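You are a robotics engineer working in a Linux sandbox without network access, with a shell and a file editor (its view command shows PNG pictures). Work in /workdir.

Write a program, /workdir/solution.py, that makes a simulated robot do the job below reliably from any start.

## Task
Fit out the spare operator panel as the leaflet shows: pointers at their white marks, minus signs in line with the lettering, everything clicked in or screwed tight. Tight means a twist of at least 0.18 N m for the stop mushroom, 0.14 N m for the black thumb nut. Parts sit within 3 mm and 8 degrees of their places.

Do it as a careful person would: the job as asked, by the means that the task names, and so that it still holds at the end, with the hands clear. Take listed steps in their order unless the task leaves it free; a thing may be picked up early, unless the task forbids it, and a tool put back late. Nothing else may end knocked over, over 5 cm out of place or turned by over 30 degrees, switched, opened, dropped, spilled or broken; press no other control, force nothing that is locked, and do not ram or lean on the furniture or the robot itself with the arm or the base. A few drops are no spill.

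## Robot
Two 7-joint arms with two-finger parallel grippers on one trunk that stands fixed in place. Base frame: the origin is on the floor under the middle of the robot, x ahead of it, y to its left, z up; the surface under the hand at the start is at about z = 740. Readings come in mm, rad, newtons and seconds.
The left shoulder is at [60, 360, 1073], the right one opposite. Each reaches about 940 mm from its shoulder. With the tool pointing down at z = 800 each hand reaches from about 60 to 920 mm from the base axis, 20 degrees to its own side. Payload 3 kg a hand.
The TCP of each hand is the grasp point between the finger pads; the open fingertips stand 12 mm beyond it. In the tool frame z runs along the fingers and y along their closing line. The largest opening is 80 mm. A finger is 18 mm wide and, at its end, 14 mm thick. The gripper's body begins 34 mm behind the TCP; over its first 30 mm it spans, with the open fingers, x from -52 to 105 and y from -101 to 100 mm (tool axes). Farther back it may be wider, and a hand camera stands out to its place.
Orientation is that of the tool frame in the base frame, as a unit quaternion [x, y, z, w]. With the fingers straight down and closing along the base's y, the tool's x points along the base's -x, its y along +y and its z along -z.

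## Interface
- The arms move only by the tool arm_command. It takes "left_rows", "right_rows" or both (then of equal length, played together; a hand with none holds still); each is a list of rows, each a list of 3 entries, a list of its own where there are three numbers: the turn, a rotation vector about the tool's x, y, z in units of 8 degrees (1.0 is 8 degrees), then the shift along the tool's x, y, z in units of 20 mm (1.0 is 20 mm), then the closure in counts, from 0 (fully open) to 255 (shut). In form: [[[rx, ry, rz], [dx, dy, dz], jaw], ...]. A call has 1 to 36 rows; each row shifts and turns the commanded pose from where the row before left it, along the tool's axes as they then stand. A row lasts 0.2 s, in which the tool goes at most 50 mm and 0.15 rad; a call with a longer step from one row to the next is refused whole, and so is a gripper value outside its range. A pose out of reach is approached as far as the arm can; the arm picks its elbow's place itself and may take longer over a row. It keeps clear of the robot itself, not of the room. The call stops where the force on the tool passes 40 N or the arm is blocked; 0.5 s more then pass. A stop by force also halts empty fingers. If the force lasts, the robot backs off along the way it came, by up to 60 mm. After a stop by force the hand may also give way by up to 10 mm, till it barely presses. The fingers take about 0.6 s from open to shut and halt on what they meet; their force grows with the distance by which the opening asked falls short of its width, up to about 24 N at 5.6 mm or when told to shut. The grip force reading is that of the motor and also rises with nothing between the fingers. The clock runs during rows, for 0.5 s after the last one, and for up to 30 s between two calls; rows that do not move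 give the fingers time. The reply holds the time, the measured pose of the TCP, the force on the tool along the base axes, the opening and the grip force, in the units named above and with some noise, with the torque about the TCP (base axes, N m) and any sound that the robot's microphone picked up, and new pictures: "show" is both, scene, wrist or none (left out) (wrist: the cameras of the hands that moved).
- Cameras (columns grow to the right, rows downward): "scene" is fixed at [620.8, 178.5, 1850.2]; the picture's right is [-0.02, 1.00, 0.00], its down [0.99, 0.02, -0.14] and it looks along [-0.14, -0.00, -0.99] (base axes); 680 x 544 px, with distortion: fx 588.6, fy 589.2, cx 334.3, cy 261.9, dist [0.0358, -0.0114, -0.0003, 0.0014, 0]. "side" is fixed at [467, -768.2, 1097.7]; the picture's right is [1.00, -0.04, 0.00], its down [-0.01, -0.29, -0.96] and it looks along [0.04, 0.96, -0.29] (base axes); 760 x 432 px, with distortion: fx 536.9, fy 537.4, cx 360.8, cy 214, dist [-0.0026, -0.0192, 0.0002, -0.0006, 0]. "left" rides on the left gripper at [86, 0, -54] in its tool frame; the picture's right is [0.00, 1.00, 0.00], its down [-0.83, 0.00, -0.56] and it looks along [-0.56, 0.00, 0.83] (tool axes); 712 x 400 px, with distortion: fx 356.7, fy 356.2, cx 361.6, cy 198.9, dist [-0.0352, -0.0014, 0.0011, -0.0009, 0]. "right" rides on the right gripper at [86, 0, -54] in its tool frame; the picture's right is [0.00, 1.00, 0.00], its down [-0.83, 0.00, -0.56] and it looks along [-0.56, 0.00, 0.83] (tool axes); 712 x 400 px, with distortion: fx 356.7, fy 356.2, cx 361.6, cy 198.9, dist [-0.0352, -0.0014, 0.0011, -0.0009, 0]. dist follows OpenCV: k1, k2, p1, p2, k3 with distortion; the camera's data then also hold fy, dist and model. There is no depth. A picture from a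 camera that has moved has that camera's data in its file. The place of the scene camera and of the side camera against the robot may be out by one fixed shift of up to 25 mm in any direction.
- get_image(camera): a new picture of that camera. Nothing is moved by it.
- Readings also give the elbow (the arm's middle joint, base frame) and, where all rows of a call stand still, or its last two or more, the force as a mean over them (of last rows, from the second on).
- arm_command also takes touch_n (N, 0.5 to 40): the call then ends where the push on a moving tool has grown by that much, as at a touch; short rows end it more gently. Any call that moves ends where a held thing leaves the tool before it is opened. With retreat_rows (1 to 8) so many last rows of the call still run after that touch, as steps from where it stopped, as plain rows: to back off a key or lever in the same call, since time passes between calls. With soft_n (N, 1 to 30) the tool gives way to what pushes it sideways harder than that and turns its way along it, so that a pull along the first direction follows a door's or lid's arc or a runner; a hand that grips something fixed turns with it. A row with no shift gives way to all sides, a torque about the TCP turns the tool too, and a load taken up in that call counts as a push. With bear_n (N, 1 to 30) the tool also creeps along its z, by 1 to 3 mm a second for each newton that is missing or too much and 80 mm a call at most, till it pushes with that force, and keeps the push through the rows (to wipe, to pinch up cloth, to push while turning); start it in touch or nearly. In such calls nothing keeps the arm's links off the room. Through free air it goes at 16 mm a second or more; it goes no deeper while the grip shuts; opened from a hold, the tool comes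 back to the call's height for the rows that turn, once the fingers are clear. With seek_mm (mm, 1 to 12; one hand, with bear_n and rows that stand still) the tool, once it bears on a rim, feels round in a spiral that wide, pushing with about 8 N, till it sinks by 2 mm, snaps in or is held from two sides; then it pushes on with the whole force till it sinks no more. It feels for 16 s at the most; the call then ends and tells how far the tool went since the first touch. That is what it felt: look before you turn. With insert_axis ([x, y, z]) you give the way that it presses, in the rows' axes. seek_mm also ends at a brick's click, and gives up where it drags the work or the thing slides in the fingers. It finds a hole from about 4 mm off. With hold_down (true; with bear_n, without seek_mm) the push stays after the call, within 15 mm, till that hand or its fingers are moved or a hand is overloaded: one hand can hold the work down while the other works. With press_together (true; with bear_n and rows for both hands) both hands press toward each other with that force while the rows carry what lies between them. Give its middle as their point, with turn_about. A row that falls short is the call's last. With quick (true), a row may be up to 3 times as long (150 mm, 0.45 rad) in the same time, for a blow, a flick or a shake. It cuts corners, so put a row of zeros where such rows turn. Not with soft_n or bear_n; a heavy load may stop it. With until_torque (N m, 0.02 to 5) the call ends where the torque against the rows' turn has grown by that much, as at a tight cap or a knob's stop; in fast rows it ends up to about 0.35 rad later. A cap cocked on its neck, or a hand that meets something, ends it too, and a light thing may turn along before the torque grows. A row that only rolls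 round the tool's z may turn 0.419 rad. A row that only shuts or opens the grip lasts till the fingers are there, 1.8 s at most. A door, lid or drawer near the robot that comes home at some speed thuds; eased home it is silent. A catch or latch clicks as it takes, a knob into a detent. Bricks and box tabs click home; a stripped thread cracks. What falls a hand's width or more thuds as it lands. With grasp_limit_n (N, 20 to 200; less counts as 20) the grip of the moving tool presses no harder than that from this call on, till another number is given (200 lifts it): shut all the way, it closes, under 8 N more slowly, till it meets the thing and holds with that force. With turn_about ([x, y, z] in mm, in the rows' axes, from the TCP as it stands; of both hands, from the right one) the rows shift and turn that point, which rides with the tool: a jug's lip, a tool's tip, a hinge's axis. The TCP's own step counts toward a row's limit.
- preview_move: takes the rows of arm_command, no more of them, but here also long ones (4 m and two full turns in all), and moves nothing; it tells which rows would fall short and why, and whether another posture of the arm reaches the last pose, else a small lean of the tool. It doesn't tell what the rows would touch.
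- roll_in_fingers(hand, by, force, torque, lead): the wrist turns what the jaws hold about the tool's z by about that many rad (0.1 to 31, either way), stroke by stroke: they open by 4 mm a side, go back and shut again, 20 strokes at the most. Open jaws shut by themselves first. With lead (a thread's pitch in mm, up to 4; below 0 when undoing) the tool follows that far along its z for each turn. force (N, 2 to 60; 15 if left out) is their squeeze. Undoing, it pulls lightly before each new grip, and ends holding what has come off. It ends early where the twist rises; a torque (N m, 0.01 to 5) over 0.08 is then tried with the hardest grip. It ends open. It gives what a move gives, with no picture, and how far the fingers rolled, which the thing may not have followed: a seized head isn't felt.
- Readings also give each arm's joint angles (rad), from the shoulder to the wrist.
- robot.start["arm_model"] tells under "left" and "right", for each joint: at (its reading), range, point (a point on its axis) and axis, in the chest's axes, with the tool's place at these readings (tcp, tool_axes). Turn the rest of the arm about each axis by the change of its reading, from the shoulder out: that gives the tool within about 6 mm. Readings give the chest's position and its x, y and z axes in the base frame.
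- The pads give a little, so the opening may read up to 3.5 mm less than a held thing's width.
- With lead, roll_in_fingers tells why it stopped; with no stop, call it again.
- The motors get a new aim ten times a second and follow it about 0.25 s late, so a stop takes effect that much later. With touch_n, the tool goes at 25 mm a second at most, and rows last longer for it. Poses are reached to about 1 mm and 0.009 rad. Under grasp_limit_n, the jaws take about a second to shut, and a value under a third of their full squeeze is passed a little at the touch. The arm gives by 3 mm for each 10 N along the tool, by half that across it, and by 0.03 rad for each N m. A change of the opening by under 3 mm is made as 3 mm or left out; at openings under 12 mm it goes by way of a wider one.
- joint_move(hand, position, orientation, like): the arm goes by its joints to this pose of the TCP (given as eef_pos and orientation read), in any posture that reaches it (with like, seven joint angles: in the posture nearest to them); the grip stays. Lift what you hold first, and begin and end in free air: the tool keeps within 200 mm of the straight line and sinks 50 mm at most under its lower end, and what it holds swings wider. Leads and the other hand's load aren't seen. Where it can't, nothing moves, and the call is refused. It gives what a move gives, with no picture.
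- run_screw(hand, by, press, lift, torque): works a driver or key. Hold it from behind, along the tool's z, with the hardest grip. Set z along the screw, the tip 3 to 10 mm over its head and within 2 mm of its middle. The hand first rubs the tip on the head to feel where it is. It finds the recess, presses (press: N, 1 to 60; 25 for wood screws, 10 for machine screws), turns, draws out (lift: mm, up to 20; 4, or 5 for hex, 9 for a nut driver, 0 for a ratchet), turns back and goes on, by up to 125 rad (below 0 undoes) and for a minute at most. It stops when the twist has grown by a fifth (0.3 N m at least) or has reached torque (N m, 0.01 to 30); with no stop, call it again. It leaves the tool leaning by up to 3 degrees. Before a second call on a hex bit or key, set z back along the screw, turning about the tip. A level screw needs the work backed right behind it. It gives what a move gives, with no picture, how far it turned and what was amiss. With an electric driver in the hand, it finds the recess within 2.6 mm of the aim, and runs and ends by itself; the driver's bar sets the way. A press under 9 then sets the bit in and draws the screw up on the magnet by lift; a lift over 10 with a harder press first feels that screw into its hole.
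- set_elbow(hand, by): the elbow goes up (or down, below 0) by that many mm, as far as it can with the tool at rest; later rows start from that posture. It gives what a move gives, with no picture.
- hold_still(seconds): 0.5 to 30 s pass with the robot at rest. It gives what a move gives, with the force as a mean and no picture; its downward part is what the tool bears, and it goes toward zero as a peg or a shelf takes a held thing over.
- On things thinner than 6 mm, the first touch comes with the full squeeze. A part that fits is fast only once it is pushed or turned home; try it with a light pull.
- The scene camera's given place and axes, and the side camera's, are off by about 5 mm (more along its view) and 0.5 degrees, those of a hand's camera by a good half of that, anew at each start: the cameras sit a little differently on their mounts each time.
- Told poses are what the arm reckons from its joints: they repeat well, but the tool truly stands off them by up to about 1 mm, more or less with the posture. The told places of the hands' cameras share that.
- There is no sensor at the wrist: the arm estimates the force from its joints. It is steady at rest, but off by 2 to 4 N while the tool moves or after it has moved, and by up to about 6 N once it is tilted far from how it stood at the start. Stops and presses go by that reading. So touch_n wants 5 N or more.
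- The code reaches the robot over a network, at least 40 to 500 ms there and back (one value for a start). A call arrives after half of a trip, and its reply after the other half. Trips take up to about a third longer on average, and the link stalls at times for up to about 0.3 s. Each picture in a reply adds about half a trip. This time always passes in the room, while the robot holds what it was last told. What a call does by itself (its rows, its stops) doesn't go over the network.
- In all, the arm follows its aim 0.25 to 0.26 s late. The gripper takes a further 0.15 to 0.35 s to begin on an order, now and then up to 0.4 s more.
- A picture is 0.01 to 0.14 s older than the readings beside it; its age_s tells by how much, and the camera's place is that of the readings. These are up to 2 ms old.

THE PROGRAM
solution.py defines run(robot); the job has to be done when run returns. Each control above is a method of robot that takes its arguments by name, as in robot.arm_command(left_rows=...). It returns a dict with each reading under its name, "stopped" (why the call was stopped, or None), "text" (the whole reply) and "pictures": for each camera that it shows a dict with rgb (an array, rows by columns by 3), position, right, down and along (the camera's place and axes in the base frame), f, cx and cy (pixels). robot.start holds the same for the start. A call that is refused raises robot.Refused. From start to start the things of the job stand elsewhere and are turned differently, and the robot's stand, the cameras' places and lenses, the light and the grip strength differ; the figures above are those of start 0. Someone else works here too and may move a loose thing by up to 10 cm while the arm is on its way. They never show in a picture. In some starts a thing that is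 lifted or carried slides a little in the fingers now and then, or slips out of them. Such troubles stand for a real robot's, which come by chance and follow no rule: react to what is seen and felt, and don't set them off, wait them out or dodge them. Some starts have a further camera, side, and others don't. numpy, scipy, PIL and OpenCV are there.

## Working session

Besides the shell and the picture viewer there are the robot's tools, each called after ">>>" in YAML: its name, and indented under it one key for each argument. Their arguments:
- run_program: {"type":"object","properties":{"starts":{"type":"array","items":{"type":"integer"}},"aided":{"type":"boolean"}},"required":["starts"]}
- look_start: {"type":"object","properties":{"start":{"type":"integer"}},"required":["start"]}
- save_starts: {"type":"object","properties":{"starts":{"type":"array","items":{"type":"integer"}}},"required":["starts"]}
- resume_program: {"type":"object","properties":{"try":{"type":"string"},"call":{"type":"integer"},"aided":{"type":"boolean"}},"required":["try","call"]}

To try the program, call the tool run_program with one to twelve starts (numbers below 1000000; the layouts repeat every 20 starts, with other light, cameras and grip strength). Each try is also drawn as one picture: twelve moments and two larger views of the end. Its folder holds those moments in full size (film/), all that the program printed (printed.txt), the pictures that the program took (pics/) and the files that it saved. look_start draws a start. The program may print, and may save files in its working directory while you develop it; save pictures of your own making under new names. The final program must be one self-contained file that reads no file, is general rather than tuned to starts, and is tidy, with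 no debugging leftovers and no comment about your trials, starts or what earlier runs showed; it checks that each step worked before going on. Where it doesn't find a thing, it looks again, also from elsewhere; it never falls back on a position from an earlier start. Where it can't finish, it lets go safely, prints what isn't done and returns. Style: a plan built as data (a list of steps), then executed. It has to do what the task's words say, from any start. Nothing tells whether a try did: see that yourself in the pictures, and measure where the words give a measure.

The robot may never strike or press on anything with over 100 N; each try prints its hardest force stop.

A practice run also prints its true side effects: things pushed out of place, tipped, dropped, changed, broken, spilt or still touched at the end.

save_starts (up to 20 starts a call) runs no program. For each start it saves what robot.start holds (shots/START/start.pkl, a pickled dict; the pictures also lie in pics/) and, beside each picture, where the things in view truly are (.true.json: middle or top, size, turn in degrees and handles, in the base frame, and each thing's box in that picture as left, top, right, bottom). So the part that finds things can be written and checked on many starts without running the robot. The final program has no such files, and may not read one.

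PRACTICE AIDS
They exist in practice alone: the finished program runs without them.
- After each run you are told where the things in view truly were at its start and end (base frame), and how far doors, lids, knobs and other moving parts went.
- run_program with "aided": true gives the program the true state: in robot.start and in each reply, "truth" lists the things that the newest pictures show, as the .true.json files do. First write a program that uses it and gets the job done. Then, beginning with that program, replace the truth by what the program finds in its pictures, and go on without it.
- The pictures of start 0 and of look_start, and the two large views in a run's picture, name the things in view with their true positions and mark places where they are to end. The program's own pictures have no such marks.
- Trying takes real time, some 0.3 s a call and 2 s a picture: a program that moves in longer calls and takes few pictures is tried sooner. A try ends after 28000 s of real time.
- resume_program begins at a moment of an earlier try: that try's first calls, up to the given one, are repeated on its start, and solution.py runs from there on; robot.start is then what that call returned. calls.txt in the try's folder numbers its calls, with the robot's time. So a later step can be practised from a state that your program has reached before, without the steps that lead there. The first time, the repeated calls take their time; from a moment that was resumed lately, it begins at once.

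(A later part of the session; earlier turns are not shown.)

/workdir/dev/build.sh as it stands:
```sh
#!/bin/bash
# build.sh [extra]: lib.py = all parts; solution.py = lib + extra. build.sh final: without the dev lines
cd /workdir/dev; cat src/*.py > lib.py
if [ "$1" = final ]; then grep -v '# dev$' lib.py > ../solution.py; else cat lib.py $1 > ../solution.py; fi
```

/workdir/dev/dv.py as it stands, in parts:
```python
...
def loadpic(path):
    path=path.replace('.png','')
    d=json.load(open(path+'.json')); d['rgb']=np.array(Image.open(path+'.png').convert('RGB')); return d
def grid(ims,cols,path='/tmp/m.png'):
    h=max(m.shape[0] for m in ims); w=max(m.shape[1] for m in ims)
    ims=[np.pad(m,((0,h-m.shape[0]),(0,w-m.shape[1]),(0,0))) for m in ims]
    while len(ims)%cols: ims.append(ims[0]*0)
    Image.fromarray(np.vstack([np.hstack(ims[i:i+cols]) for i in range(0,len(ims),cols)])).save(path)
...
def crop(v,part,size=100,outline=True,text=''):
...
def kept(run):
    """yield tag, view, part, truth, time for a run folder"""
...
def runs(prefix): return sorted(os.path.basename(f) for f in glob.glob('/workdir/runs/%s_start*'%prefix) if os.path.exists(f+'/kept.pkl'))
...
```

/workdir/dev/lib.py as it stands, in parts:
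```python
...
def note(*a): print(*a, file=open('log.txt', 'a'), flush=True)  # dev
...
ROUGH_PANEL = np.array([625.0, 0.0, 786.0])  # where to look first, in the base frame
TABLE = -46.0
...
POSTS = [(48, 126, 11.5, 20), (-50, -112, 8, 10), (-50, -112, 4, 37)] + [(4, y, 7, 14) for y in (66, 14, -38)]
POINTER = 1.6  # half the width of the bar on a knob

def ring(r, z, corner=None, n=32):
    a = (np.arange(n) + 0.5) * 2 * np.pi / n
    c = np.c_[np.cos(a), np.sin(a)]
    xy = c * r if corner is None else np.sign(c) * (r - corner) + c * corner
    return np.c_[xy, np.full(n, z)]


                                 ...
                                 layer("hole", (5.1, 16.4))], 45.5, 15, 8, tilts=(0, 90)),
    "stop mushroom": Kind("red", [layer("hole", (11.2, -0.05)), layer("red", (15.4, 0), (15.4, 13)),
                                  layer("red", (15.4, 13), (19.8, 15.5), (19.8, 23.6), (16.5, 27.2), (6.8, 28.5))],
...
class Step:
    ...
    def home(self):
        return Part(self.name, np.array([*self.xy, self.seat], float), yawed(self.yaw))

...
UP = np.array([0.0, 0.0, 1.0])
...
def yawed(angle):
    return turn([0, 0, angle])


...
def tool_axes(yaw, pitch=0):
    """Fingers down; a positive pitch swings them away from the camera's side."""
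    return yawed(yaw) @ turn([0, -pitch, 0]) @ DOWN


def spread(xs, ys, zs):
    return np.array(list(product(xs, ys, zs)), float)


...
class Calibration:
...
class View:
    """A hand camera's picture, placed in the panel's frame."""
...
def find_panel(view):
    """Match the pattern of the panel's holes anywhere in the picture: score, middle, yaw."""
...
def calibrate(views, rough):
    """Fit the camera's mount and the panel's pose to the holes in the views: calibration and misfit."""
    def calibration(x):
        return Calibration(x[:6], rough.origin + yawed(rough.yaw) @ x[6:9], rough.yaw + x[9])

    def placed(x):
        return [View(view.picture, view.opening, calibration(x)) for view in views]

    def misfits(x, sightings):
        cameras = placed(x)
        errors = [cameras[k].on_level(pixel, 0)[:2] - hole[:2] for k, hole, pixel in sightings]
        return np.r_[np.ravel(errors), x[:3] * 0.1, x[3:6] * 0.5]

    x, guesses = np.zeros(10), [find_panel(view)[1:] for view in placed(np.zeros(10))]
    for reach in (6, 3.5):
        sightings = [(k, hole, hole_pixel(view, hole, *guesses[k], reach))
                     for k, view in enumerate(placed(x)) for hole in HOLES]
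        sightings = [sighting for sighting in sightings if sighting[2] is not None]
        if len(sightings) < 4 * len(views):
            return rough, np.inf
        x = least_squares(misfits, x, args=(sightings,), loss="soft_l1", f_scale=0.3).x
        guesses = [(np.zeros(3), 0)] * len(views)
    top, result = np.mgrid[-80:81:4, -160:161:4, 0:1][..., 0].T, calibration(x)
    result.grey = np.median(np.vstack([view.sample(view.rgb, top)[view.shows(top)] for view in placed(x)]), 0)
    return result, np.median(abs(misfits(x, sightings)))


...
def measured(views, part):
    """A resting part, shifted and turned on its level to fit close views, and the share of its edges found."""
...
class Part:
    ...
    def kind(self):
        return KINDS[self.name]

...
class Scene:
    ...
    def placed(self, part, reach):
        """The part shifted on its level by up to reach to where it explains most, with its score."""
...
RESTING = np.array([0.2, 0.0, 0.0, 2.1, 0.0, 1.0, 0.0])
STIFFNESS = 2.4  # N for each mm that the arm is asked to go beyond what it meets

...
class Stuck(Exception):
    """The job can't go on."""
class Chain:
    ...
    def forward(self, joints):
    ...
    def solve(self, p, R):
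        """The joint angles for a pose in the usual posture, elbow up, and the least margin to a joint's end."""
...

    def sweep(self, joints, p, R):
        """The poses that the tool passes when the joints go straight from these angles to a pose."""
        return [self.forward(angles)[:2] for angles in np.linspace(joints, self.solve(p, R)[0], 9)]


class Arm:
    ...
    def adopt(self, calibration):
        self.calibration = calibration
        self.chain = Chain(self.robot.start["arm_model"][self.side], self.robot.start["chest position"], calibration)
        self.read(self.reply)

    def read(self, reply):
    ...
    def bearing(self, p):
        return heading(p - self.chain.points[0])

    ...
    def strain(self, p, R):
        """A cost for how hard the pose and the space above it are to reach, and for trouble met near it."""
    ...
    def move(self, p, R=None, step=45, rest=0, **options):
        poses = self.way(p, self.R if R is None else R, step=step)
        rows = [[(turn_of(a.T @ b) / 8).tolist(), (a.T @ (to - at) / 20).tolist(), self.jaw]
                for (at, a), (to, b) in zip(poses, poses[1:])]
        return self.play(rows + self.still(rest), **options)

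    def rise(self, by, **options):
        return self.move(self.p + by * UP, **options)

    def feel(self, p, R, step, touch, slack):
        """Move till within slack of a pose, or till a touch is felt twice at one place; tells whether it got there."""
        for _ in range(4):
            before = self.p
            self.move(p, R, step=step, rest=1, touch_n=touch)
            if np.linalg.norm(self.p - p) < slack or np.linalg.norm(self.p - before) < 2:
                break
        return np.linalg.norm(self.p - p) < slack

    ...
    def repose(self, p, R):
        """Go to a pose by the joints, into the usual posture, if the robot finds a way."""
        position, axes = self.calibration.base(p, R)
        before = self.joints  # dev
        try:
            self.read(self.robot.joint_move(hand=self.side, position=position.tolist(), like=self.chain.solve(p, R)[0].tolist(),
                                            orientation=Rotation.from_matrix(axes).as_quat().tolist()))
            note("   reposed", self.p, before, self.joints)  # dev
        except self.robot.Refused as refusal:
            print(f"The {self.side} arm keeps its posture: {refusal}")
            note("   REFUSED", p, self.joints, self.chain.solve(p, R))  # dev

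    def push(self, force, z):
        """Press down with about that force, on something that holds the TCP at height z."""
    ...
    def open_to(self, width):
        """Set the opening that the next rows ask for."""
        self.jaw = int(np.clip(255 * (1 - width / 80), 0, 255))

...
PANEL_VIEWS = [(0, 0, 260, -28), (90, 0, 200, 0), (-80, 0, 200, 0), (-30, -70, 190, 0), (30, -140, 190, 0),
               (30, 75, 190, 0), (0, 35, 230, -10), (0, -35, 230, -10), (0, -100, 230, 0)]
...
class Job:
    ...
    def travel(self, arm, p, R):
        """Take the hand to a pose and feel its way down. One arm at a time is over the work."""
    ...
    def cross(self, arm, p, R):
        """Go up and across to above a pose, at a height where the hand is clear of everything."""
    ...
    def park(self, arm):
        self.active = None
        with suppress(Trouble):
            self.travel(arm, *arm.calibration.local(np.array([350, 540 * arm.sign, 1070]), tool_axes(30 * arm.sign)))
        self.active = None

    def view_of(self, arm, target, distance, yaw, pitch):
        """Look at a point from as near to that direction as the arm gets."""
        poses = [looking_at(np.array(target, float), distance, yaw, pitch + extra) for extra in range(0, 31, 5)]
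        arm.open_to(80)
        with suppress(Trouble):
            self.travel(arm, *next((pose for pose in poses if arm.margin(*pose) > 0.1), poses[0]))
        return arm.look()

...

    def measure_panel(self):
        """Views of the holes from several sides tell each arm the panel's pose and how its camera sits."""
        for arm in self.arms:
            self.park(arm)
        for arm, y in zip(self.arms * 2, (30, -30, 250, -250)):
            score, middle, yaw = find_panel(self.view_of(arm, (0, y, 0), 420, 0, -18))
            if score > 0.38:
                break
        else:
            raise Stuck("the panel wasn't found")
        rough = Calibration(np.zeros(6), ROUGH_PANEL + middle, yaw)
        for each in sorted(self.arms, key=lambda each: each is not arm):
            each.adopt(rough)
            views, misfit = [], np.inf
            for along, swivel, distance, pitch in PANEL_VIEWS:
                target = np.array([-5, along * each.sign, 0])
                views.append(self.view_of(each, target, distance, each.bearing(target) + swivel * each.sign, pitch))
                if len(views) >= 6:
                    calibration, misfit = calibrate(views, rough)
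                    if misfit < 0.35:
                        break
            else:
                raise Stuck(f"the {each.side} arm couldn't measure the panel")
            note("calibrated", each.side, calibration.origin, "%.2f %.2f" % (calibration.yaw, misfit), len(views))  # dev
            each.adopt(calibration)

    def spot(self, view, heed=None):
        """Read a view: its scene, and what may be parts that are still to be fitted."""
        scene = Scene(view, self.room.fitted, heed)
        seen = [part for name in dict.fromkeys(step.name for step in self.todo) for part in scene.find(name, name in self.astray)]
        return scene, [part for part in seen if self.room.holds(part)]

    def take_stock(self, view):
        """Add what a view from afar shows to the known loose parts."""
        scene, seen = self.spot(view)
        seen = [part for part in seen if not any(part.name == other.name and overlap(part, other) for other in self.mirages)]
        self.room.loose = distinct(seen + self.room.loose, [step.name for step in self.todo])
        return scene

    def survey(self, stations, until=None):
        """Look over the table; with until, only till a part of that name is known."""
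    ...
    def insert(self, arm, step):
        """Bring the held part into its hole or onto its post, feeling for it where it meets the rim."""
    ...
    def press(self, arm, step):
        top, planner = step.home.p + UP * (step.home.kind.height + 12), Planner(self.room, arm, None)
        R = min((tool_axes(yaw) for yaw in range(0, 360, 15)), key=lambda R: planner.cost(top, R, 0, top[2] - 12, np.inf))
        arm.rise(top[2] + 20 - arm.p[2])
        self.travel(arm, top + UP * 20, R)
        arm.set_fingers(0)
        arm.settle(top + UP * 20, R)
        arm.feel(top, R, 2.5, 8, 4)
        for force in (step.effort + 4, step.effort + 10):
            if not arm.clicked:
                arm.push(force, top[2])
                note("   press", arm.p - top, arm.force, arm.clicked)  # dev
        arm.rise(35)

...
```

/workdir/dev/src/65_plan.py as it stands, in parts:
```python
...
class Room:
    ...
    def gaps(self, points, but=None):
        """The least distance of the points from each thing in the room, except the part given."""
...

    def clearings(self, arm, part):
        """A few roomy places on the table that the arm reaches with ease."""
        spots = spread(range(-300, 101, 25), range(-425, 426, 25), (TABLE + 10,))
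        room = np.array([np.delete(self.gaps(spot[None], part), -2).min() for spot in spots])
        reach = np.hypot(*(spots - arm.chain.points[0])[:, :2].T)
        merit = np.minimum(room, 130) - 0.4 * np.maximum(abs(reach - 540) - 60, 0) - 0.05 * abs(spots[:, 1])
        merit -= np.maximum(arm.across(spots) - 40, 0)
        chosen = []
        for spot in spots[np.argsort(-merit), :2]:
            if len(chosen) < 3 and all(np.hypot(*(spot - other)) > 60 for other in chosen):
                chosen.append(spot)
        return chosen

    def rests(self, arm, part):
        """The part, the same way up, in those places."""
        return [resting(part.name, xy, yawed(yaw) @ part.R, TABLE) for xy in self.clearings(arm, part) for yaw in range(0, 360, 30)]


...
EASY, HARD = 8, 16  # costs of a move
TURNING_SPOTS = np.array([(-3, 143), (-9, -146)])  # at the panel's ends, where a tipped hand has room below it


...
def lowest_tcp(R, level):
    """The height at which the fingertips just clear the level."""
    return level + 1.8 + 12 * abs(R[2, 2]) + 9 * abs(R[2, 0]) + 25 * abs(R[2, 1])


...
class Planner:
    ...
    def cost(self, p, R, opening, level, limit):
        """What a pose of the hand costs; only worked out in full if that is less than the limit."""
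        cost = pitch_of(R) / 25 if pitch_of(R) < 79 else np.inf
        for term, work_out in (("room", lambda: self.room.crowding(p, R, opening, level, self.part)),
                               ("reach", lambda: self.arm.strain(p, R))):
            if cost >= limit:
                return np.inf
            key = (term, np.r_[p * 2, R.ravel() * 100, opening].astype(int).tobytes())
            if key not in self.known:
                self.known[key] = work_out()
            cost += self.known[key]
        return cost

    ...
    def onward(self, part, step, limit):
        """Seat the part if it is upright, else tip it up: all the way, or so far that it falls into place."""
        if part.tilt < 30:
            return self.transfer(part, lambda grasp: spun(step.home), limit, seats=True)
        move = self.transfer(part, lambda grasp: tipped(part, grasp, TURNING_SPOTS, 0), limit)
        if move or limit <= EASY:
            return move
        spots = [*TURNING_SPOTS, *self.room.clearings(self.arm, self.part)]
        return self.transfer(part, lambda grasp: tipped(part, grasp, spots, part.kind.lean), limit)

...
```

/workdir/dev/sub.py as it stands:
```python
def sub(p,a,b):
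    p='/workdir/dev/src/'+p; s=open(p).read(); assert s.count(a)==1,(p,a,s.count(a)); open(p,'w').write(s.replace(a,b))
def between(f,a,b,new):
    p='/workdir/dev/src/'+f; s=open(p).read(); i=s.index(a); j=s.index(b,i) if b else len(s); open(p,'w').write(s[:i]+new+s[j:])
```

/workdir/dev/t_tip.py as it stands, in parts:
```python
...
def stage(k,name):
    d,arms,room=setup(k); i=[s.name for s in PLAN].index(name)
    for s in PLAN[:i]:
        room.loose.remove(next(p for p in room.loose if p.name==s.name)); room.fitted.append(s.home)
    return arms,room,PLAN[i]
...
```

```bash
cd /workdir/runs/026_start219; a=$(grep -n "SABOTAGE knob" log.txt | head -1 | cut -d: -f1); sed -n "${a},\$p" log.txt | grep -v reposed | cut -c1-190 | head -70
```

```text
   SABOTAGE knob [ -2.9 122.1  61.6]
TROUBLE the part slipped out of the fingers
STEP knob (4, -38) attempt 1 t 995.7
   examine ['105 z12 -0.42 -292.07', '180 z10 -0.59 -432.55', '0 z14 -0.47 -477.42', '0 z10 -0.51 -494.85', '105 z10 -0.37 -283.64', '169 z16 -0.52 -433.15', '8 z15 -0.43 -468.91'] [  6.2 -3
   survey left 100 250 knob
   examine ['105 z-34 1.45 1.00', '180 z-36 0.98 0.85', '0 z-36 0.77 0.49', '102 z-35 1.52 1.01', '175 z-38 1.10 0.90', '10 z-32 0.94 0.56'] [-49.7 394.2 -34.4] | true-est [-0.3  0.8  0.4] d
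  move left [-49.7 394.2 -34.4] cost 6.8 yaw -211 pitch 30 w 20 doubt 0.0 -> [ -3.  143.    0.1] pitch 75
   sight [-56.1 396.2 -34.4] tilt 105 agreement 1.31 match 0.76 n 10 | true-est [ 6.1 -1.2  0.4] dyaw 119.6 tilt 105
  move left [-56.1 396.2 -34.4] cost 9.5 yaw -189 pitch -0 w 20 doubt 0.0 -> [ 55.7 382.2 -31.9] pitch 0
   sight [-49.1 394.7 -34.4] tilt 105 agreement 1.50 match 0.88 n 10 | true-est [-0.9  0.3  0.4] dyaw -34.9 tilt 105
  move left [-49.1 394.7 -34.4] cost 6.9 yaw -214 pitch 30 w 20 doubt 0.0 -> [ -3.  143.    0.1] pitch 75
   sight [-55.8 396.6 -34.4] tilt 105 agreement 1.27 match 0.75 n 10 | true-est [ 5.8 -1.6  0.4] dyaw 121.3 tilt 105
  move left [-55.8 396.6 -34.4] cost 9.7 yaw -190 pitch -0 w 20 doubt 0.0 -> [ 28.1 391.4 -31.9] pitch 0
   sight [-49.  394.7 -34.4] tilt 105 agreement 1.52 match 0.87 n 10 | true-est [-1.   0.3  0.4] dyaw -35.1 tilt 105
  move left [-49.  394.7 -34.4] cost 6.9 yaw -214 pitch 30 w 20 doubt 0.0 -> [ -3.  143.    0.1] pitch 75
   sight [-54.4 400.3 -34.4] tilt 105 agreement 1.24 match 0.76 n 10 | true-est [ 4.4 -5.3  0.4] dyaw 165.6 tilt 105
  move left [-54.4 400.3 -34.4] cost 5.6 yaw -55 pitch 10 w 20 doubt 0.0 -> [ -3.  147.    5.9] pitch 70
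   sight [-49.  393.8 -34.4] tilt 105 agreement 1.50 match 0.86 n 10 | true-est [-1.   1.2  0.4] dyaw -32.9 tilt 105
  move left [-49.  393.8 -34.4] cost 7.4 yaw -216 pitch 30 w 20 doubt 0.0 -> [ -3.  143.    0.1] pitch 75
   sight [-54.8 400.3 -34.4] tilt 105 agreement 1.13 match 0.76 n 10 | true-est [ 4.8 -5.3  0.4] dyaw 168.3 tilt 105
TROUBLE the knob couldn't be made out
STEP knob (4, -38) attempt 2 t 1080.9
   examine ['105 z12 -0.42 -306.88', '180 z10 -0.55 -423.11', '0 z14 -0.49 -480.99', '0 z10 -0.50 -506.78', '103 z11 -0.37 -311.41', '169 z16 -0.43 -421.08', '9 z15 -0.45 -462.83'] [  6.3 -3
  move left [-54.8 400.3 -34.4] cost 10.2 yaw -57 pitch 30 w 20 doubt 0.0 -> [ -3.  143.    0.1] pitch 75
   sight [-49.4 393.3 -34.4] tilt 105 agreement 1.51 match 0.84 n 10 | true-est [-0.6  1.7  0.4] dyaw -28.2 tilt 105
  move left [-49.4 393.3 -34.4] cost 8.8 yaw -41 pitch -50 w 20 doubt 0.5 -> [ -3.  143.    0.1] pitch 55
   sight [-49.5 394.8 -34.4] tilt 105 agreement 1.41 match 0.77 n 10 | true-est [-0.5  0.2  0.4] dyaw -37.1 tilt 105
  move left [-49.5 394.8 -34.4] cost 8.7 yaw -32 pitch -50 w 20 doubt 0.5 -> [ -3.  143.    0.1] pitch 55
   agree [-0.6 -0.2  0. ] turn -1.4 share 0.92 match 0.81 | true-est [0.2 0.5 0.4] dyaw -35.7 tilt 105
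   grip [-0.1  0.4 -0.2] w 26.3 of 20.0 [-1.2 -0.9  0.3] 42.2
TROUBLE the knob wasn't gripped as meant
STEP knob (4, -38) attempt 3 t 1169.2
   examine ['105 z-34 1.46 1.00', '180 z-36 0.97 0.83', '0 z-36 0.82 0.57', '101 z-35 1.46 1.02', '172 z-39 1.13 0.91', '9 z-24 0.71 0.42'] [-49.3 393.6 -34.4] | true-est [-0.7  1.4  0.4] dy
  move left [-49.3 393.6 -34.4] cost 10.0 yaw 60 pitch -0 w 24 doubt 0.0 -> [-304.5  -42.   -31.9] pitch 0
   sight [-49.1 394.4 -34.4] tilt 105 agreement 1.38 match 0.58 n 10 | true-est [-0.9  0.6  0.4] dyaw -50.1 tilt 104
  move left [-49.1 394.4 -34.4] cost 11.0 yaw -213 pitch 30 w 20 doubt 0.0 -> [ -3.  143.    0.1] pitch 75
   sight [-53.4 399.4 -34.4] tilt 105 agreement 1.23 match 0.77 n 10 | true-est [ 3.4 -4.4  0.4] dyaw 151.3 tilt 104
  move left [-53.4 399.4 -34.4] cost 5.8 yaw -54 pitch 10 w 20 doubt 0.0 -> [ -1.  146.5   5.9] pitch 70
   sight [-48.9 394.  -34.4] tilt 105 agreement 1.44 match 0.85 n 10 | true-est [-1.1  1.   0.4] dyaw -47.6 tilt 104
  move left [-48.9 394.  -34.4] cost 10.8 yaw -35 pitch -50 w 20 doubt 0.5 -> [ -3.  143.    0.1] pitch 55
   sight [-49.6 394.5 -34.4] tilt 105 agreement 1.50 match 0.77 n 10 | true-est [-0.4  0.5  0.4] dyaw -52.8 tilt 104
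  move left [-49.6 394.5 -34.4] cost 10.8 yaw -30 pitch -50 w 20 doubt 0.5 -> [ -3.  143.    0.1] pitch 55
   agree [ 0. -0.  0.] turn -0.5 share 0.80 match 0.86 | true-est [-0.4  0.6  0.4] dyaw -52.4 tilt 104
   grip [ 0.2 -0.2 -0.1] w 26.3 of 20.0 [-0.1 -0.1 -0.8] 43.3
TROUBLE the knob wasn't gripped as meant
STEP knob (4, -38) attempt 4 t 1314.5
   examine ['105 z-34 1.39 1.00', '180 z-36 0.94 0.83', '0 z-36 0.87 0.45', '103 z-35 1.44 1.02', '176 z-39 1.06 0.91', '6 z-32 0.90 0.63'] [-49.3 393.4 -34.4] | true-est [-0.7  0.6  0.4] dy
  move left [-49.3 393.4 -34.4] cost 10.0 yaw 59 pitch -0 w 24 doubt 0.0 -> [-304.5  -42.   -31.9] pitch 0
   sight [-49.2 393.6 -34.4] tilt 105 agreement 1.35 match 0.57 n 10 | true-est [-0.8  0.4  0.4] dyaw -50.2 tilt 104
  move left [-49.2 393.6 -34.4] cost 11.0 yaw -213 pitch 30 w 20 doubt 0.0 -> [ -3.  143.    0.1] pitch 75
   sight [-55.8 395.5 -34.4] tilt 105 agreement 1.27 match 0.76 n 10 | true-est [ 5.8 -1.5  0.4] dyaw 106.5 tilt 104
  move left [-55.8 395.5 -34.4] cost 14.5 yaw -190 pitch -0 w 20 doubt 0.0 -> [ 58.6 378.2 -31.9] pitch 0
   sight [-48.7 393.7 -34.4] tilt 105 agreement 1.53 match 0.88 n 10 | true-est [-1.3  0.3  0.4] dyaw -50.4 tilt 104
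  move left [-48.7 393.7 -34.4] cost 10.8 yaw -213 pitch 30 w 20 doubt 0.0 -> [ -3.  143.    0.1] pitch 75
   sight [-54.6 399.3 -34.4] tilt 105 agreement 1.16 match 0.78 n 10 | true-est [ 4.6 -5.3  0.4] dyaw 151.8 tilt 104
  move left [-54.6 399.3 -34.4] cost 5.8 yaw -55 pitch 10 w 20 doubt 0.0 -> [ -1.  146.5   5.9] pitch 70
   sight [-48.8 393.3 -34.4] tilt 105 agreement 1.47 match 0.86 n 10 | true-est [-1.2  0.7  0.4] dyaw -47.6 tilt 104
  move left [-48.8 393.3 -34.4] cost 11.3 yaw -215 pitch 30 w 20 doubt 0.0 -> [ -3.  143.    0.1] pitch 75
   sight [-55.5 395.6 -34.4] tilt 105 agreement 1.35 match 0.77 n 10 | true-est [ 5.5 -1.6  0.4] dyaw 107.1 tilt 104
  move left [-55.5 395.6 -34.4] cost 14.5 yaw -190 pitch -0 w 20 doubt 0.0 -> [ 33.6 403.1 -31.9] pitch 0
   sight [-48.9 393.9 -34.4] tilt 105 agreement 1.57 match 0.88 n 10 | true-est [-1.1  0.1  0.4] dyaw -50.5 tilt 104
  move left [-48.9 393.9 -34.4] cost 10.8 yaw -213 pitch 30 w 20 doubt 0.0 -> [ -3.  143.    0.1] pitch 75
   sight [-54.3 399.3 -34.4] tilt 105 agreement 1.24 match 0.78 n 10 | true-est [ 4.3 -5.3  0.4] dyaw 148.7 tilt 104
TROUBLE the knob couldn't be made out
STEP knob (4, -38) attempt 5 t 1527.4
   examine ['105 z12 -0.44 -304.21', '180 z10 -0.51 -418.65', '0 z14 -0.50 -470.38', '0 z10 -0.58 -483.35', '108 z11 -0.40 -299.12', '169 z17 -0.45 -420.60', '11 z15 -0.43 -465.57'] [  6.3 -
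  move left [-54.3 399.3 -34.4] cost 6.1 yaw -52 pitch 10 w 20 doubt 0.0 -> [ -1.  146.5   5.9] pitch 70
   sight [-48.6 393.3 -34.4] tilt 105 agreement 1.52 match 0.84 n 10 | true-est [-1.4  0.7  0.4] dyaw -49.5 tilt 104
  move left [-48.6 393.3 -34.4] cost 14.8 yaw -34 pitch -50 w 20 doubt 0.5 -> [ -3.  143.    0.1] pitch 55
   sight [-49.  394.  -34.4] tilt 105 agreement 1.38 match 0.74 n 10 | true-est [-1.   0.   0.4] dyaw -49.7 tilt 104
```

```bash
cd /workdir/dev; export OMP_NUM_THREADS=1; ./build.sh; cat > /tmp/a.py <<'EOF'
import sys; sys.path.insert(0,'/workdir/dev')
from dv import *
K=[k for k in kept('026_start207') if k.tag=='oblique' and k.part.name=='stop mushroom']
grid([crop(k.view,replace(k.part,p=np.array([52,135,10.])),330,False) for k in K[:3]],3)
print([k.f for k in K[:3]], K[0].part.p)
EOF
python3 /tmp/a.py
```

```text
['/workdir/runs/026_start207/pics/1671_left', '/workdir/runs/026_start207/pics/1673_left', '/workdir/runs/026_start207/pics/1675_left'] [ 48.  126.   14.6]
```

View /tmp/m.png

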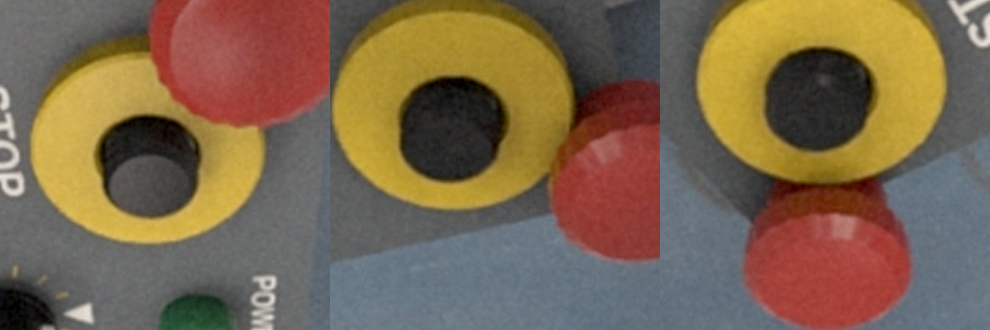

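```bash
cd /workdir/dev; cp -r src /tmp/src_026; cat sub.py; cat > /tmp/e1.py <<'EOF'
import sys; sys.path.insert(0,'/workdir/dev')
from sub import *
# height by touch
sub('35_panel', '''    """Fit the camera's mount and the panel's pose to the holes in the views: calibration and misfit."""
    def calibration(x):
        return Calibration(x[:6], rough.origin + yawed(rough.yaw) @ x[6:9], rough.yaw + x[9])''',
'''    """Fit the camera's mount and the panel's place on its level to the holes in the views: calibration and misfit."""
    def calibration(x):
        return Calibration(x[:6], rough.origin + [x[6], x[7], 0], rough.yaw + x[8])''')
sub('35_panel', 'x, guesses = np.zeros(10), [find_panel(view)[1:] for view in placed(np.zeros(10))]', 'x, guesses = np.zeros(9), [find_panel(view)[1:] for view in placed(np.zeros(9))]')
between('70_job', '    def measure_panel(self):', '    def spot(self', '''    def measure_panel(self):
        """A touch, and views of the holes from several sides, tell each arm the panel's pose and how its camera sits."""
        for arm in self.arms:
            self.park(arm)
        for arm, y in zip(self.arms * 2, (30, -30, 250, -250)):
            score, middle, yaw = find_panel(self.view_of(arm, (0, y, 0), 420, 0, -18))
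            if score > 0.38:
                break
        else:
            raise Stuck("the panel wasn't found")
        for each in sorted(self.arms, key=lambda each: each is not arm):
            each.adopt(Calibration(np.zeros(6), ROUGH_PANEL + middle, yaw))
            each.adopt(Calibration(np.zeros(6), ROUGH_PANEL + middle + UP * self.touch_top(each), yaw))
            views = []
            for along, swivel, distance, pitch in PANEL_VIEWS:
                target = np.array([-5, along * each.sign, 0])
                views.append(self.view_of(each, target, distance, each.bearing(target) + swivel * each.sign, pitch))
                if len(views) >= 6:
                    calibration, misfit = calibrate(views, each.calibration)
                    if misfit < 0.35:
                        break
            else:
                raise Stuck(f"the {each.side} arm couldn't measure the panel")
            note("calibrated", each.side, calibration.origin, "%.2f %.2f" % (calibration.yaw, misfit), len(views), calibration.mount)  # dev
            each.adopt(calibration)

    def touch_top(self, arm):
        """The height at which the fingertips meet a bare place on the panel's top."""
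        spot = np.r_[BARE_SPOTS[int(arm.sign < 0)], FINGERTIP]
        R = tool_axes(arm.bearing(spot))
        arm.open_to(0)
        for _ in range(3):
            with suppress(Trouble):
                self.travel(arm, spot + 12 * UP, R)
                arm.feel(spot - 15 * UP, R, 1.5, 6, 1)
                touched = arm.p[2]
                arm.rise(-3, step=1, rest=2)
                note("   touch", touched, arm.p, arm.force)  # dev
                if arm.p[2] > touched - 1:
                    return arm.p[2] - FINGERTIP
        raise Stuck(f"the {arm.side} arm couldn't feel the panel")

''')
sub('65_plan', '''TURNING_SPOTS = np.array([(-3, 143), (-9, -146)])  # at the panel's ends, where a tipped hand has room below it
''', '')
sub('15_data', '''POINTER = 1.6''', '''BARE_SPOTS = np.array([(-3, 143), (-9, -146)])  # at its ends, where a tipped hand has room below it
POINTER = 1.6''')
s=open('/workdir/dev/src/65_plan.py').read().replace('TURNING_SPOTS','BARE_SPOTS'); open('/workdir/dev/src/65_plan.py','w').write(s)
sub('60_arm', '''STIFFNESS = 2.4 ''', '''FINGERTIP = 12   # how far the fingers reach beyond the TCP
STIFFNESS = 2.4 ''')
sub('65_plan', 'return level + 1.8 + 12 * abs(R[2, 2])', 'return level + 1.8 + FINGERTIP * abs(R[2, 2])')
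sub('70_job', 'step.home.kind.height + 12), Planner', 'step.home.kind.height + FINGERTIP), Planner')
sub('70_job', 'top[2] - 12, np.inf', 'top[2] - FINGERTIP, np.inf')
# the wrist
sub('60_arm', '''    def sweep(self, joints, p, R):''', '''    def wrist(self, p, R):
        """Points on the housing of the wrist, which bulges to one side, for a pose of the tool."""
        axes, points = self.forward(self.solve(p, R)[0])[2:]
        frame = np.array([axes[4], np.cross(axes[5], axes[4]), axes[5]])
        return np.vstack([ring(52, side, n=20) for side in range(-50, 131, 15)]) @ frame + points[5]

    def sweep(self, joints, p, R):''')
sub('65_plan', '''                               ("reach", lambda: self.arm.strain(p, R))):''', '''                               ("reach", lambda: self.arm.strain(p, R)),
                               ("wrist", lambda: self.room.tightness(self.arm.chain.wrist(p, R)))):''')
sub('65_plan', '''    def clearings(self, arm, part):
        """A few roomy places on the table that the arm reaches with ease."""
        spots = spread(range(-300, 101, 25), range(-425, 426, 25), (TABLE + 10,))
        room = np.array([np.delete(self.gaps(spot[None], part), -2).min() for spot in spots])''', '''    def tightness(self, points):
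        """Likewise for a piece of the arm, whose place is less sure."""
        gap = self.gaps(points).min()
        return np.inf if gap < 8 else max(24 - gap, 0) / 2

    def clearings(self, arm):
        """A few roomy places on the table that the arm reaches with ease."""
        spots = spread(range(-300, 101, 25), range(-425, 426, 25), (TABLE + 10,))
        room = np.array([np.delete(self.gaps(spot[None]), -2).min() for spot in spots])''')
sub('65_plan', 'self.clearings(arm, part)', 'self.clearings(arm)')
sub('65_plan', 'self.room.clearings(self.arm, self.part)', 'self.room.clearings(self.arm)')
sub('60_arm', '''            self.move(p, R, step=step, rest=1, touch_n=touch)
            if np.linalg.norm(self.p - p) < slack or np.linalg.norm(self.p - before) < 2:''', '''            stop = self.move(p, R, step=step, rest=1, touch_n=touch) or ""
            if np.linalg.norm(self.p - p) < slack or np.linalg.norm(self.p - before) < 2 or "blocked" in stop:''')
sub('60_arm', '''        try:
            self.read(self.robot.joint_move(hand=self.side, position=position.tolist(), like=self.chain.solve(p, R)[0].tolist(),
                                            orientation=Rotation.from_matrix(axes).as_quat().tolist()))
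            note("   reposed", self.p, before, self.joints)  # dev
        except self.robot.Refused as refusal:
            print(f"The {self.side} arm keeps its posture: {refusal}")
            note("   REFUSED", p, self.joints, self.chain.solve(p, R))  # dev
''', '''        with suppress(self.robot.Refused):
            self.read(self.robot.joint_move(hand=self.side, position=position.tolist(), like=self.chain.solve(p, R)[0].tolist(),
                                            orientation=Rotation.from_matrix(axes).as_quat().tolist()))
        note("   reposed" if self.joints is not before else "   REFUSED", p, before, self.joints)  # dev
''')
EOF
python3 /tmp/e1.py && ./build.sh; cat > /tmp/a.py <<'EOF'
import sys; sys.path.insert(0,'/workdir/dev')
from t_tip import *
arms,room,step=stage(15,'red lens')
for arm,p,yaw,pitch in ((arms[0],[184.9,105.1,-21.1+5],-177,-40),(arms[1],[171.6,-142.1,-8.3],-180,-35),(arms[1],[170,-142,-25],-165,-30)):
    R=tool_axes(yaw,pitch); p=np.array(p); W=arm.chain.wrist(p,R); g=room.gaps(W)
    print(arm.side,arm.chain.solve(p,R),g.min(),g.argmin(),len(g),W[W[:,2].argmin()])
EOF
OMP_NUM_THREADS=1 python3 /tmp/a.py
```

```text
def sub(p,a,b):
    p='/workdir/dev/src/'+p; s=open(p).read(); assert s.count(a)==1,(p,a,s.count(a)); open(p,'w').write(s.replace(a,b))
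def between(f,a,b,new):
    p='/workdir/dev/src/'+f; s=open(p).read(); i=s.index(a); j=s.index(b,i) if b else len(s); open(p,'w').write(s[:i]+new+s[j:])Traceback (most recent call last):
  File "/tmp/e1.py", line 4, in <module>
    sub('35_panel', '''    """Fit the camera's mount and the panel's pose to the holes in the views: calibration and misfit."""
    ~~~^^^^^^^^^^^^^^^^^^^^^^^^^^^^^^^^^^^^^^^^^^^^^^^^^^^^^^^^^^^^^^^^^^^^^^^^^^^^^^^^^^^^^^^^^^^^^^^^^^^^^^^^^^^^^^^^^^^^^^^^
        def calibration(x):
        ^^^^^^^^^^^^^^^^^^^
    ...<2 lines>...
        def calibration(x):
        ^^^^^^^^^^^^^^^^^^^
            return Calibration(x[:6], rough.origin + [x[6], x[7], 0], rough.yaw + x[8])''')
            ^^^^^^^^^^^^^^^^^^^^^^^^^^^^^^^^^^^^^^^^^^^^^^^^^^^^^^^^^^^^^^^^^^^^^^^^^^^^^^^
  File "/workdir/dev/sub.py", line 2, in sub
    p='/workdir/dev/src/'+p; s=open(p).read(); assert s.count(a)==1,(p,a,s.count(a)); open(p,'w').write(s.replace(a,b))
                               ~~~~^^^
FileNotFoundError: [Errno 2] No such file or directory: '/workdir/dev/src/35_panel'
Traceback (most recent call last):
  File "/tmp/a.py", line 5, in <module>
    R=tool_axes(yaw,pitch); p=np.array(p); W=arm.chain.wrist(p,R); g=room.gaps(W)
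                                             ^^^^^^^^^^^^^^^
AttributeError: 'Chain' object has no attribute 'wrist'
```

```bash
cd /workdir/dev; cat > sub.py <<'EOF'
def path(f): return '/workdir/dev/src/'+f.replace('.py','')+'.py'
def sub(p,a,b):
    p=path(p); s=open(p).read(); assert s.count(a)==1,(p,a,s.count(a)); open(p,'w').write(s.replace(a,b))
def between(f,a,b,new):
    p=path(f); s=open(p).read(); i=s.index(a); j=s.index(b,i) if b else len(s); open(p,'w').write(s[:i]+new+s[j:])
EOF
python3 /tmp/e1.py && ./build.sh; OMP_NUM_THREADS=1 python3 /tmp/a.py
```

```text
left (array([ 0.35,  1.39, -0.22,  0.84, -0.22,  0.27, -2.52]), np.float64(0.21865221577886174)) 25.848620912898824 0 29 [-13.31 120.31  29.75]
right (array([ 0.38,  1.4 , -0.14,  0.75, -0.22,  0.43, -2.57]), np.float64(0.20275127365464096)) 3.772452079868134 2 29 [-64.42 -98.61  29.38]
right (array([ 0.32,  1.49, -0.02,  0.6 , -0.03,  0.53, -3.05]), np.float64(0.04577451607370009)) 17.026582484561807 2 29 [-46.38 -76.76  52.67]
```

```bash
cd /workdir/dev; cat > x_block.py <<'EOF'


def run(robot):
    job = Job(robot)
    job.measure_panel()
    job.room.front[:] = 400
    arm = job.arms[0]
    np.set_printoptions(precision=2)
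    for yaw, pitch in ((-177, -40), (-193, -42), (-208, -40)):
        R = tool_axes(yaw, pitch)
        arm.open_to(55)
        job.travel(arm, np.array([182, 104, 80]), R)
        job.travel(arm, np.array([184, 105, 15]), R)
        arm.move(np.array([184, 105, -26]), R, step=3, touch_n=9)
        print(arm.reply["stopped"], [l for l in arm.reply["text"].splitlines() if "leant" in l])
        p, R, axes, points = arm.chain.forward(arm.joints)
        print(arm.p, p, arm.joints, arm.chain.solve(arm.p, arm.R)[0], points[5], axes[4], axes[5])
        robot.get_image(camera="scene"); robot.get_image(camera="side")
        arm.rise(60)
EOF
./build.sh x_block.py
```

```text
(no output)
```

>>> run_program:
  starts: [215]
  aided: true

```text
start 215: the program ran to its end; ended at 126 s after 69 calls; force stops 0; side effects: none; picture: runs/028_start215/film.png
truly, at the start (base frame, mm): stop collar middle [787.0, 360.0, 745.0], turned 81.0 degrees; scale ring middle [863.0, -231.0, 744.0], turned 173.0 degrees; hand feed wheel middle [894.0, -92.0, 748.0], turned 100.0 degrees; green lamp lens middle [854.0, 482.0, 751.0], turned -66.0 degrees; orange lamp lens middle [542.0, -9.0, 751.0], turned 76.0 degrees; red lamp lens middle [906.0, 156.0, 751.0], turned -2.0 degrees; green push button middle [613.0, 474.0, 753.0], turned -59.0 degrees; red push button middle [929.0, 376.0, 753.0], turned -117.0 degrees; white push button middle [619.0, 122.0, 753.0], turned 113.0 degrees; blue push button middle [620.0, 268.0, 753.0], turned -102.0 degrees; pointer knob middle [680.0, 289.0, 749.0], turned 165.0 degrees; pointer knob middle [544.0, 277.0, 749.0], turned 152.0 degrees; pointer knob middle [456.0, -248.0, 749.0], turned -130.0 degrees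; white plus keycap middle [791.0, -174.0, 750.0], turned -40.0 degrees; yellow minus keycap middle [619.0, -267.0, 750.0], turned 144.0 degrees; yellow minus keycap middle [552.0, 35.0, 750.0], turned 128.0 degrees
truly, at the end (base frame, mm): stop collar middle [787.0, 360.0, 745.0], turned 81.0 degrees; scale ring middle [863.0, -231.0, 744.0], turned 173.0 degrees; hand feed wheel middle [894.0, -92.0, 748.0], turned 100.0 degrees; green lamp lens middle [854.0, 482.0, 751.0], turned -66.0 degrees; orange lamp lens middle [542.0, -9.0, 751.0], turned 76.0 degrees; red lamp lens middle [906.0, 156.0, 751.0], turned -2.0 degrees; green push button middle [613.0, 474.0, 753.0], turned -59.0 degrees; red push button middle [929.0, 376.0, 753.0], turned -117.0 degrees; white push button middle [619.0, 122.0, 753.0], turned 113.0 degrees; blue push button middle [620.0, 268.0, 753.0], turned -102.0 degrees; pointer knob middle [680.0, 289.0, 749.0], turned 165.0 degrees; pointer knob middle [544.0, 277.0, 749.0], turned 152.0 degrees; pointer knob middle [456.0, -248.0, 749.0], turned -130.0 degrees; white plus keycap middle [791.0, -174.0, 750.0], turned -40.0 degrees; yellow minus keycap middle [619.0, -267.0, 750.0], turned 144.0 degrees; yellow minus keycap middle [552.0, 35.0, 750.0], turned 128.0 degrees
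None []
[183.52 105.51 -26.1 ] [183.64 106.48 -26.2 ] [ 0.31  1.4  -0.17  0.84 -0.34  0.26 -2.45] [ 0.35  1.4  -0.22  0.85 -0.22  0.25 -2.51] [ -3.8  152.13  89.32] [-0.78  0.12  0.61] [0.45 0.79 0.41]
None []
[184.02 106.01 -24.2 ] [184.38 107.16 -23.5 ] [ 0.14  1.4   0.13  0.89 -0.38  0.14 -2.89] [ 0.24  1.39 -0.01  0.91 -0.    0.12 -3.12] [ -7.1  173.96  73.65] [-0.73  0.21  0.65] [0.4  0.9  0.16]
None []
[184.72 105.51 -26.1 ] [184.75 105.85 -26.02] [-0.02  1.47  0.48  0.84 -0.4   0.25 -3.4 ] [ 0.13  1.41  0.21  0.85  0.2   0.23 -3.71] [ -1.1  180.11  76.54] [-0.74  0.33  0.59] [ 0.29  0.94 -0.16]
```

```bash
cd /workdir/runs/028_start215; cat log.txt | grep -v reposed; ls pics | grep "scene.png\|side.png"
```

```text
   touch 12.100000000000023 [ -3.  143.5  12. ] [-0.9  1.4  6.3]
calibrated left [724.1  50.2 786. ] 0.11 0.18 6 [-0.2  1.9 -0.2  0.2  0.2 -0.2]
   touch 12.5 [  -8.6 -145.5   12.4] [-4.  -2.   5.1]
calibrated right [725.5  52.  786.4] -0.02 0.25 6 [ 3.3  2.8 -3.5  0.1  0.1 -0.1]
000_scene.png
000_side.png
068_scene.png
069_side.png
076_scene.png
077_side.png
084_scene.png
085_side.png
```

```bash
cd /workdir/dev; export OMP_NUM_THREADS=1 OPENBLAS_NUM_THREADS=1; ./build.sh; cat > t_cal.py <<'EOF'
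from dv import *
from multiprocessing import Pool
cv2.setNumThreads(1)
def one(run):
    K=list(kept(run)); out={}
    fs=sorted(glob.glob('/workdir/runs/%s/pics/*.png'%run),key=lambda f:int(os.path.basename(f).split('_')[0])); fs=[f[:-4] for f in fs if not os.path.basename(f).startswith('000')]
    for side in ('left','right'):
        k0=next(k for k in K if side in k.f); F=[f for f in fs if f.endswith(side)]; F=F[1:7] if side=='left' else F[:6]
        rough=Calibration(np.zeros(6),np.r_[k0.c.origin[:2],786.2],k0.c.yaw)
        V=[View(loadpic(f),80,rough) for f in F]
        C={'old':(k0.c,0),'six':calibrate(V,rough),'five':calibrate(V[1:],rough)}
        for n,(c,m) in C.items():
            e=[]
            for k in K:
                if k.tag=='home' and side in k.f and k.part.name.split()[-1] in ('button','lens','knob'):
                    v=View(loadpic(k.f),k.w,c); s,sh=measured([v],k.part); e.append((s.p-k.part.p)[:2]@v.tool_R[:2,:2])
            out[side,n]=(m,c.mount,c.origin,np.array(e).reshape(-1,2))
    return run,out
if __name__=='__main__':
    R=Pool(2).map(one,runs('024')+['026_start215'],1)
    for side in ('left','right'):
        for n in ('old','six','five'):
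            E=np.vstack([o[side,n][3] for r,o in R]); M=np.array([o[side,n][0] for r,o in R]); Mo=np.array([o[side,n][1] for r,o in R])
            print(side,n,len(E),'mean',E.mean(0),'rms',np.sqrt((E**2).mean(0)),'misfit',M.mean().round(2),M.max().round(2),'mount',Mo.mean(0),Mo.std(0))
EOF
time python3 t_cal.py
```

```text
left old 115 mean [-0.04  0.12] rms [0.42 0.28] misfit 0.0 0 mount [ 1.    0.91  0.91  0.16 -0.05 -0.05] [2.15 1.64 3.28 0.18 0.17 0.25]
left six 115 mean [-0.08  0.12] rms [0.43 0.28] misfit 0.16 0.29 mount [ 0.9   0.94  0.24  0.11 -0.04 -0.04] [2.2  1.66 3.2  0.24 0.19 0.25]
left five 115 mean [-0.03  0.13] rms [0.42 0.27] misfit 0.13 0.23 mount [ 1.06  0.93  0.41  0.18 -0.04 -0.05] [2.12 1.44 3.13 0.18 0.21 0.28]
right old 135 mean [0.   0.12] rms [0.42 0.35] misfit 0.0 0 mount [-0.68 -0.02  1.75  0.13 -0.09  0.  ] [2.26 1.97 1.95 0.18 0.18 0.18]
right six 135 mean [-0.16  0.05] rms [0.44 0.29] misfit 0.16 0.26 mount [-0.95 -0.04 -0.15 -0.01 -0.09 -0.04] [2.3  1.98 2.06 0.18 0.18 0.16]
right five 135 mean [-0.3   0.09] rms [0.54 0.35] misfit 0.12 0.18 mount [-0.7   0.17  0.19  0.11 -0.03 -0.02] [2.24 1.99 2.07 0.18 0.15 0.19]
real	1m10.295s
user	1m47.343s
sys	0m21.302s
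```

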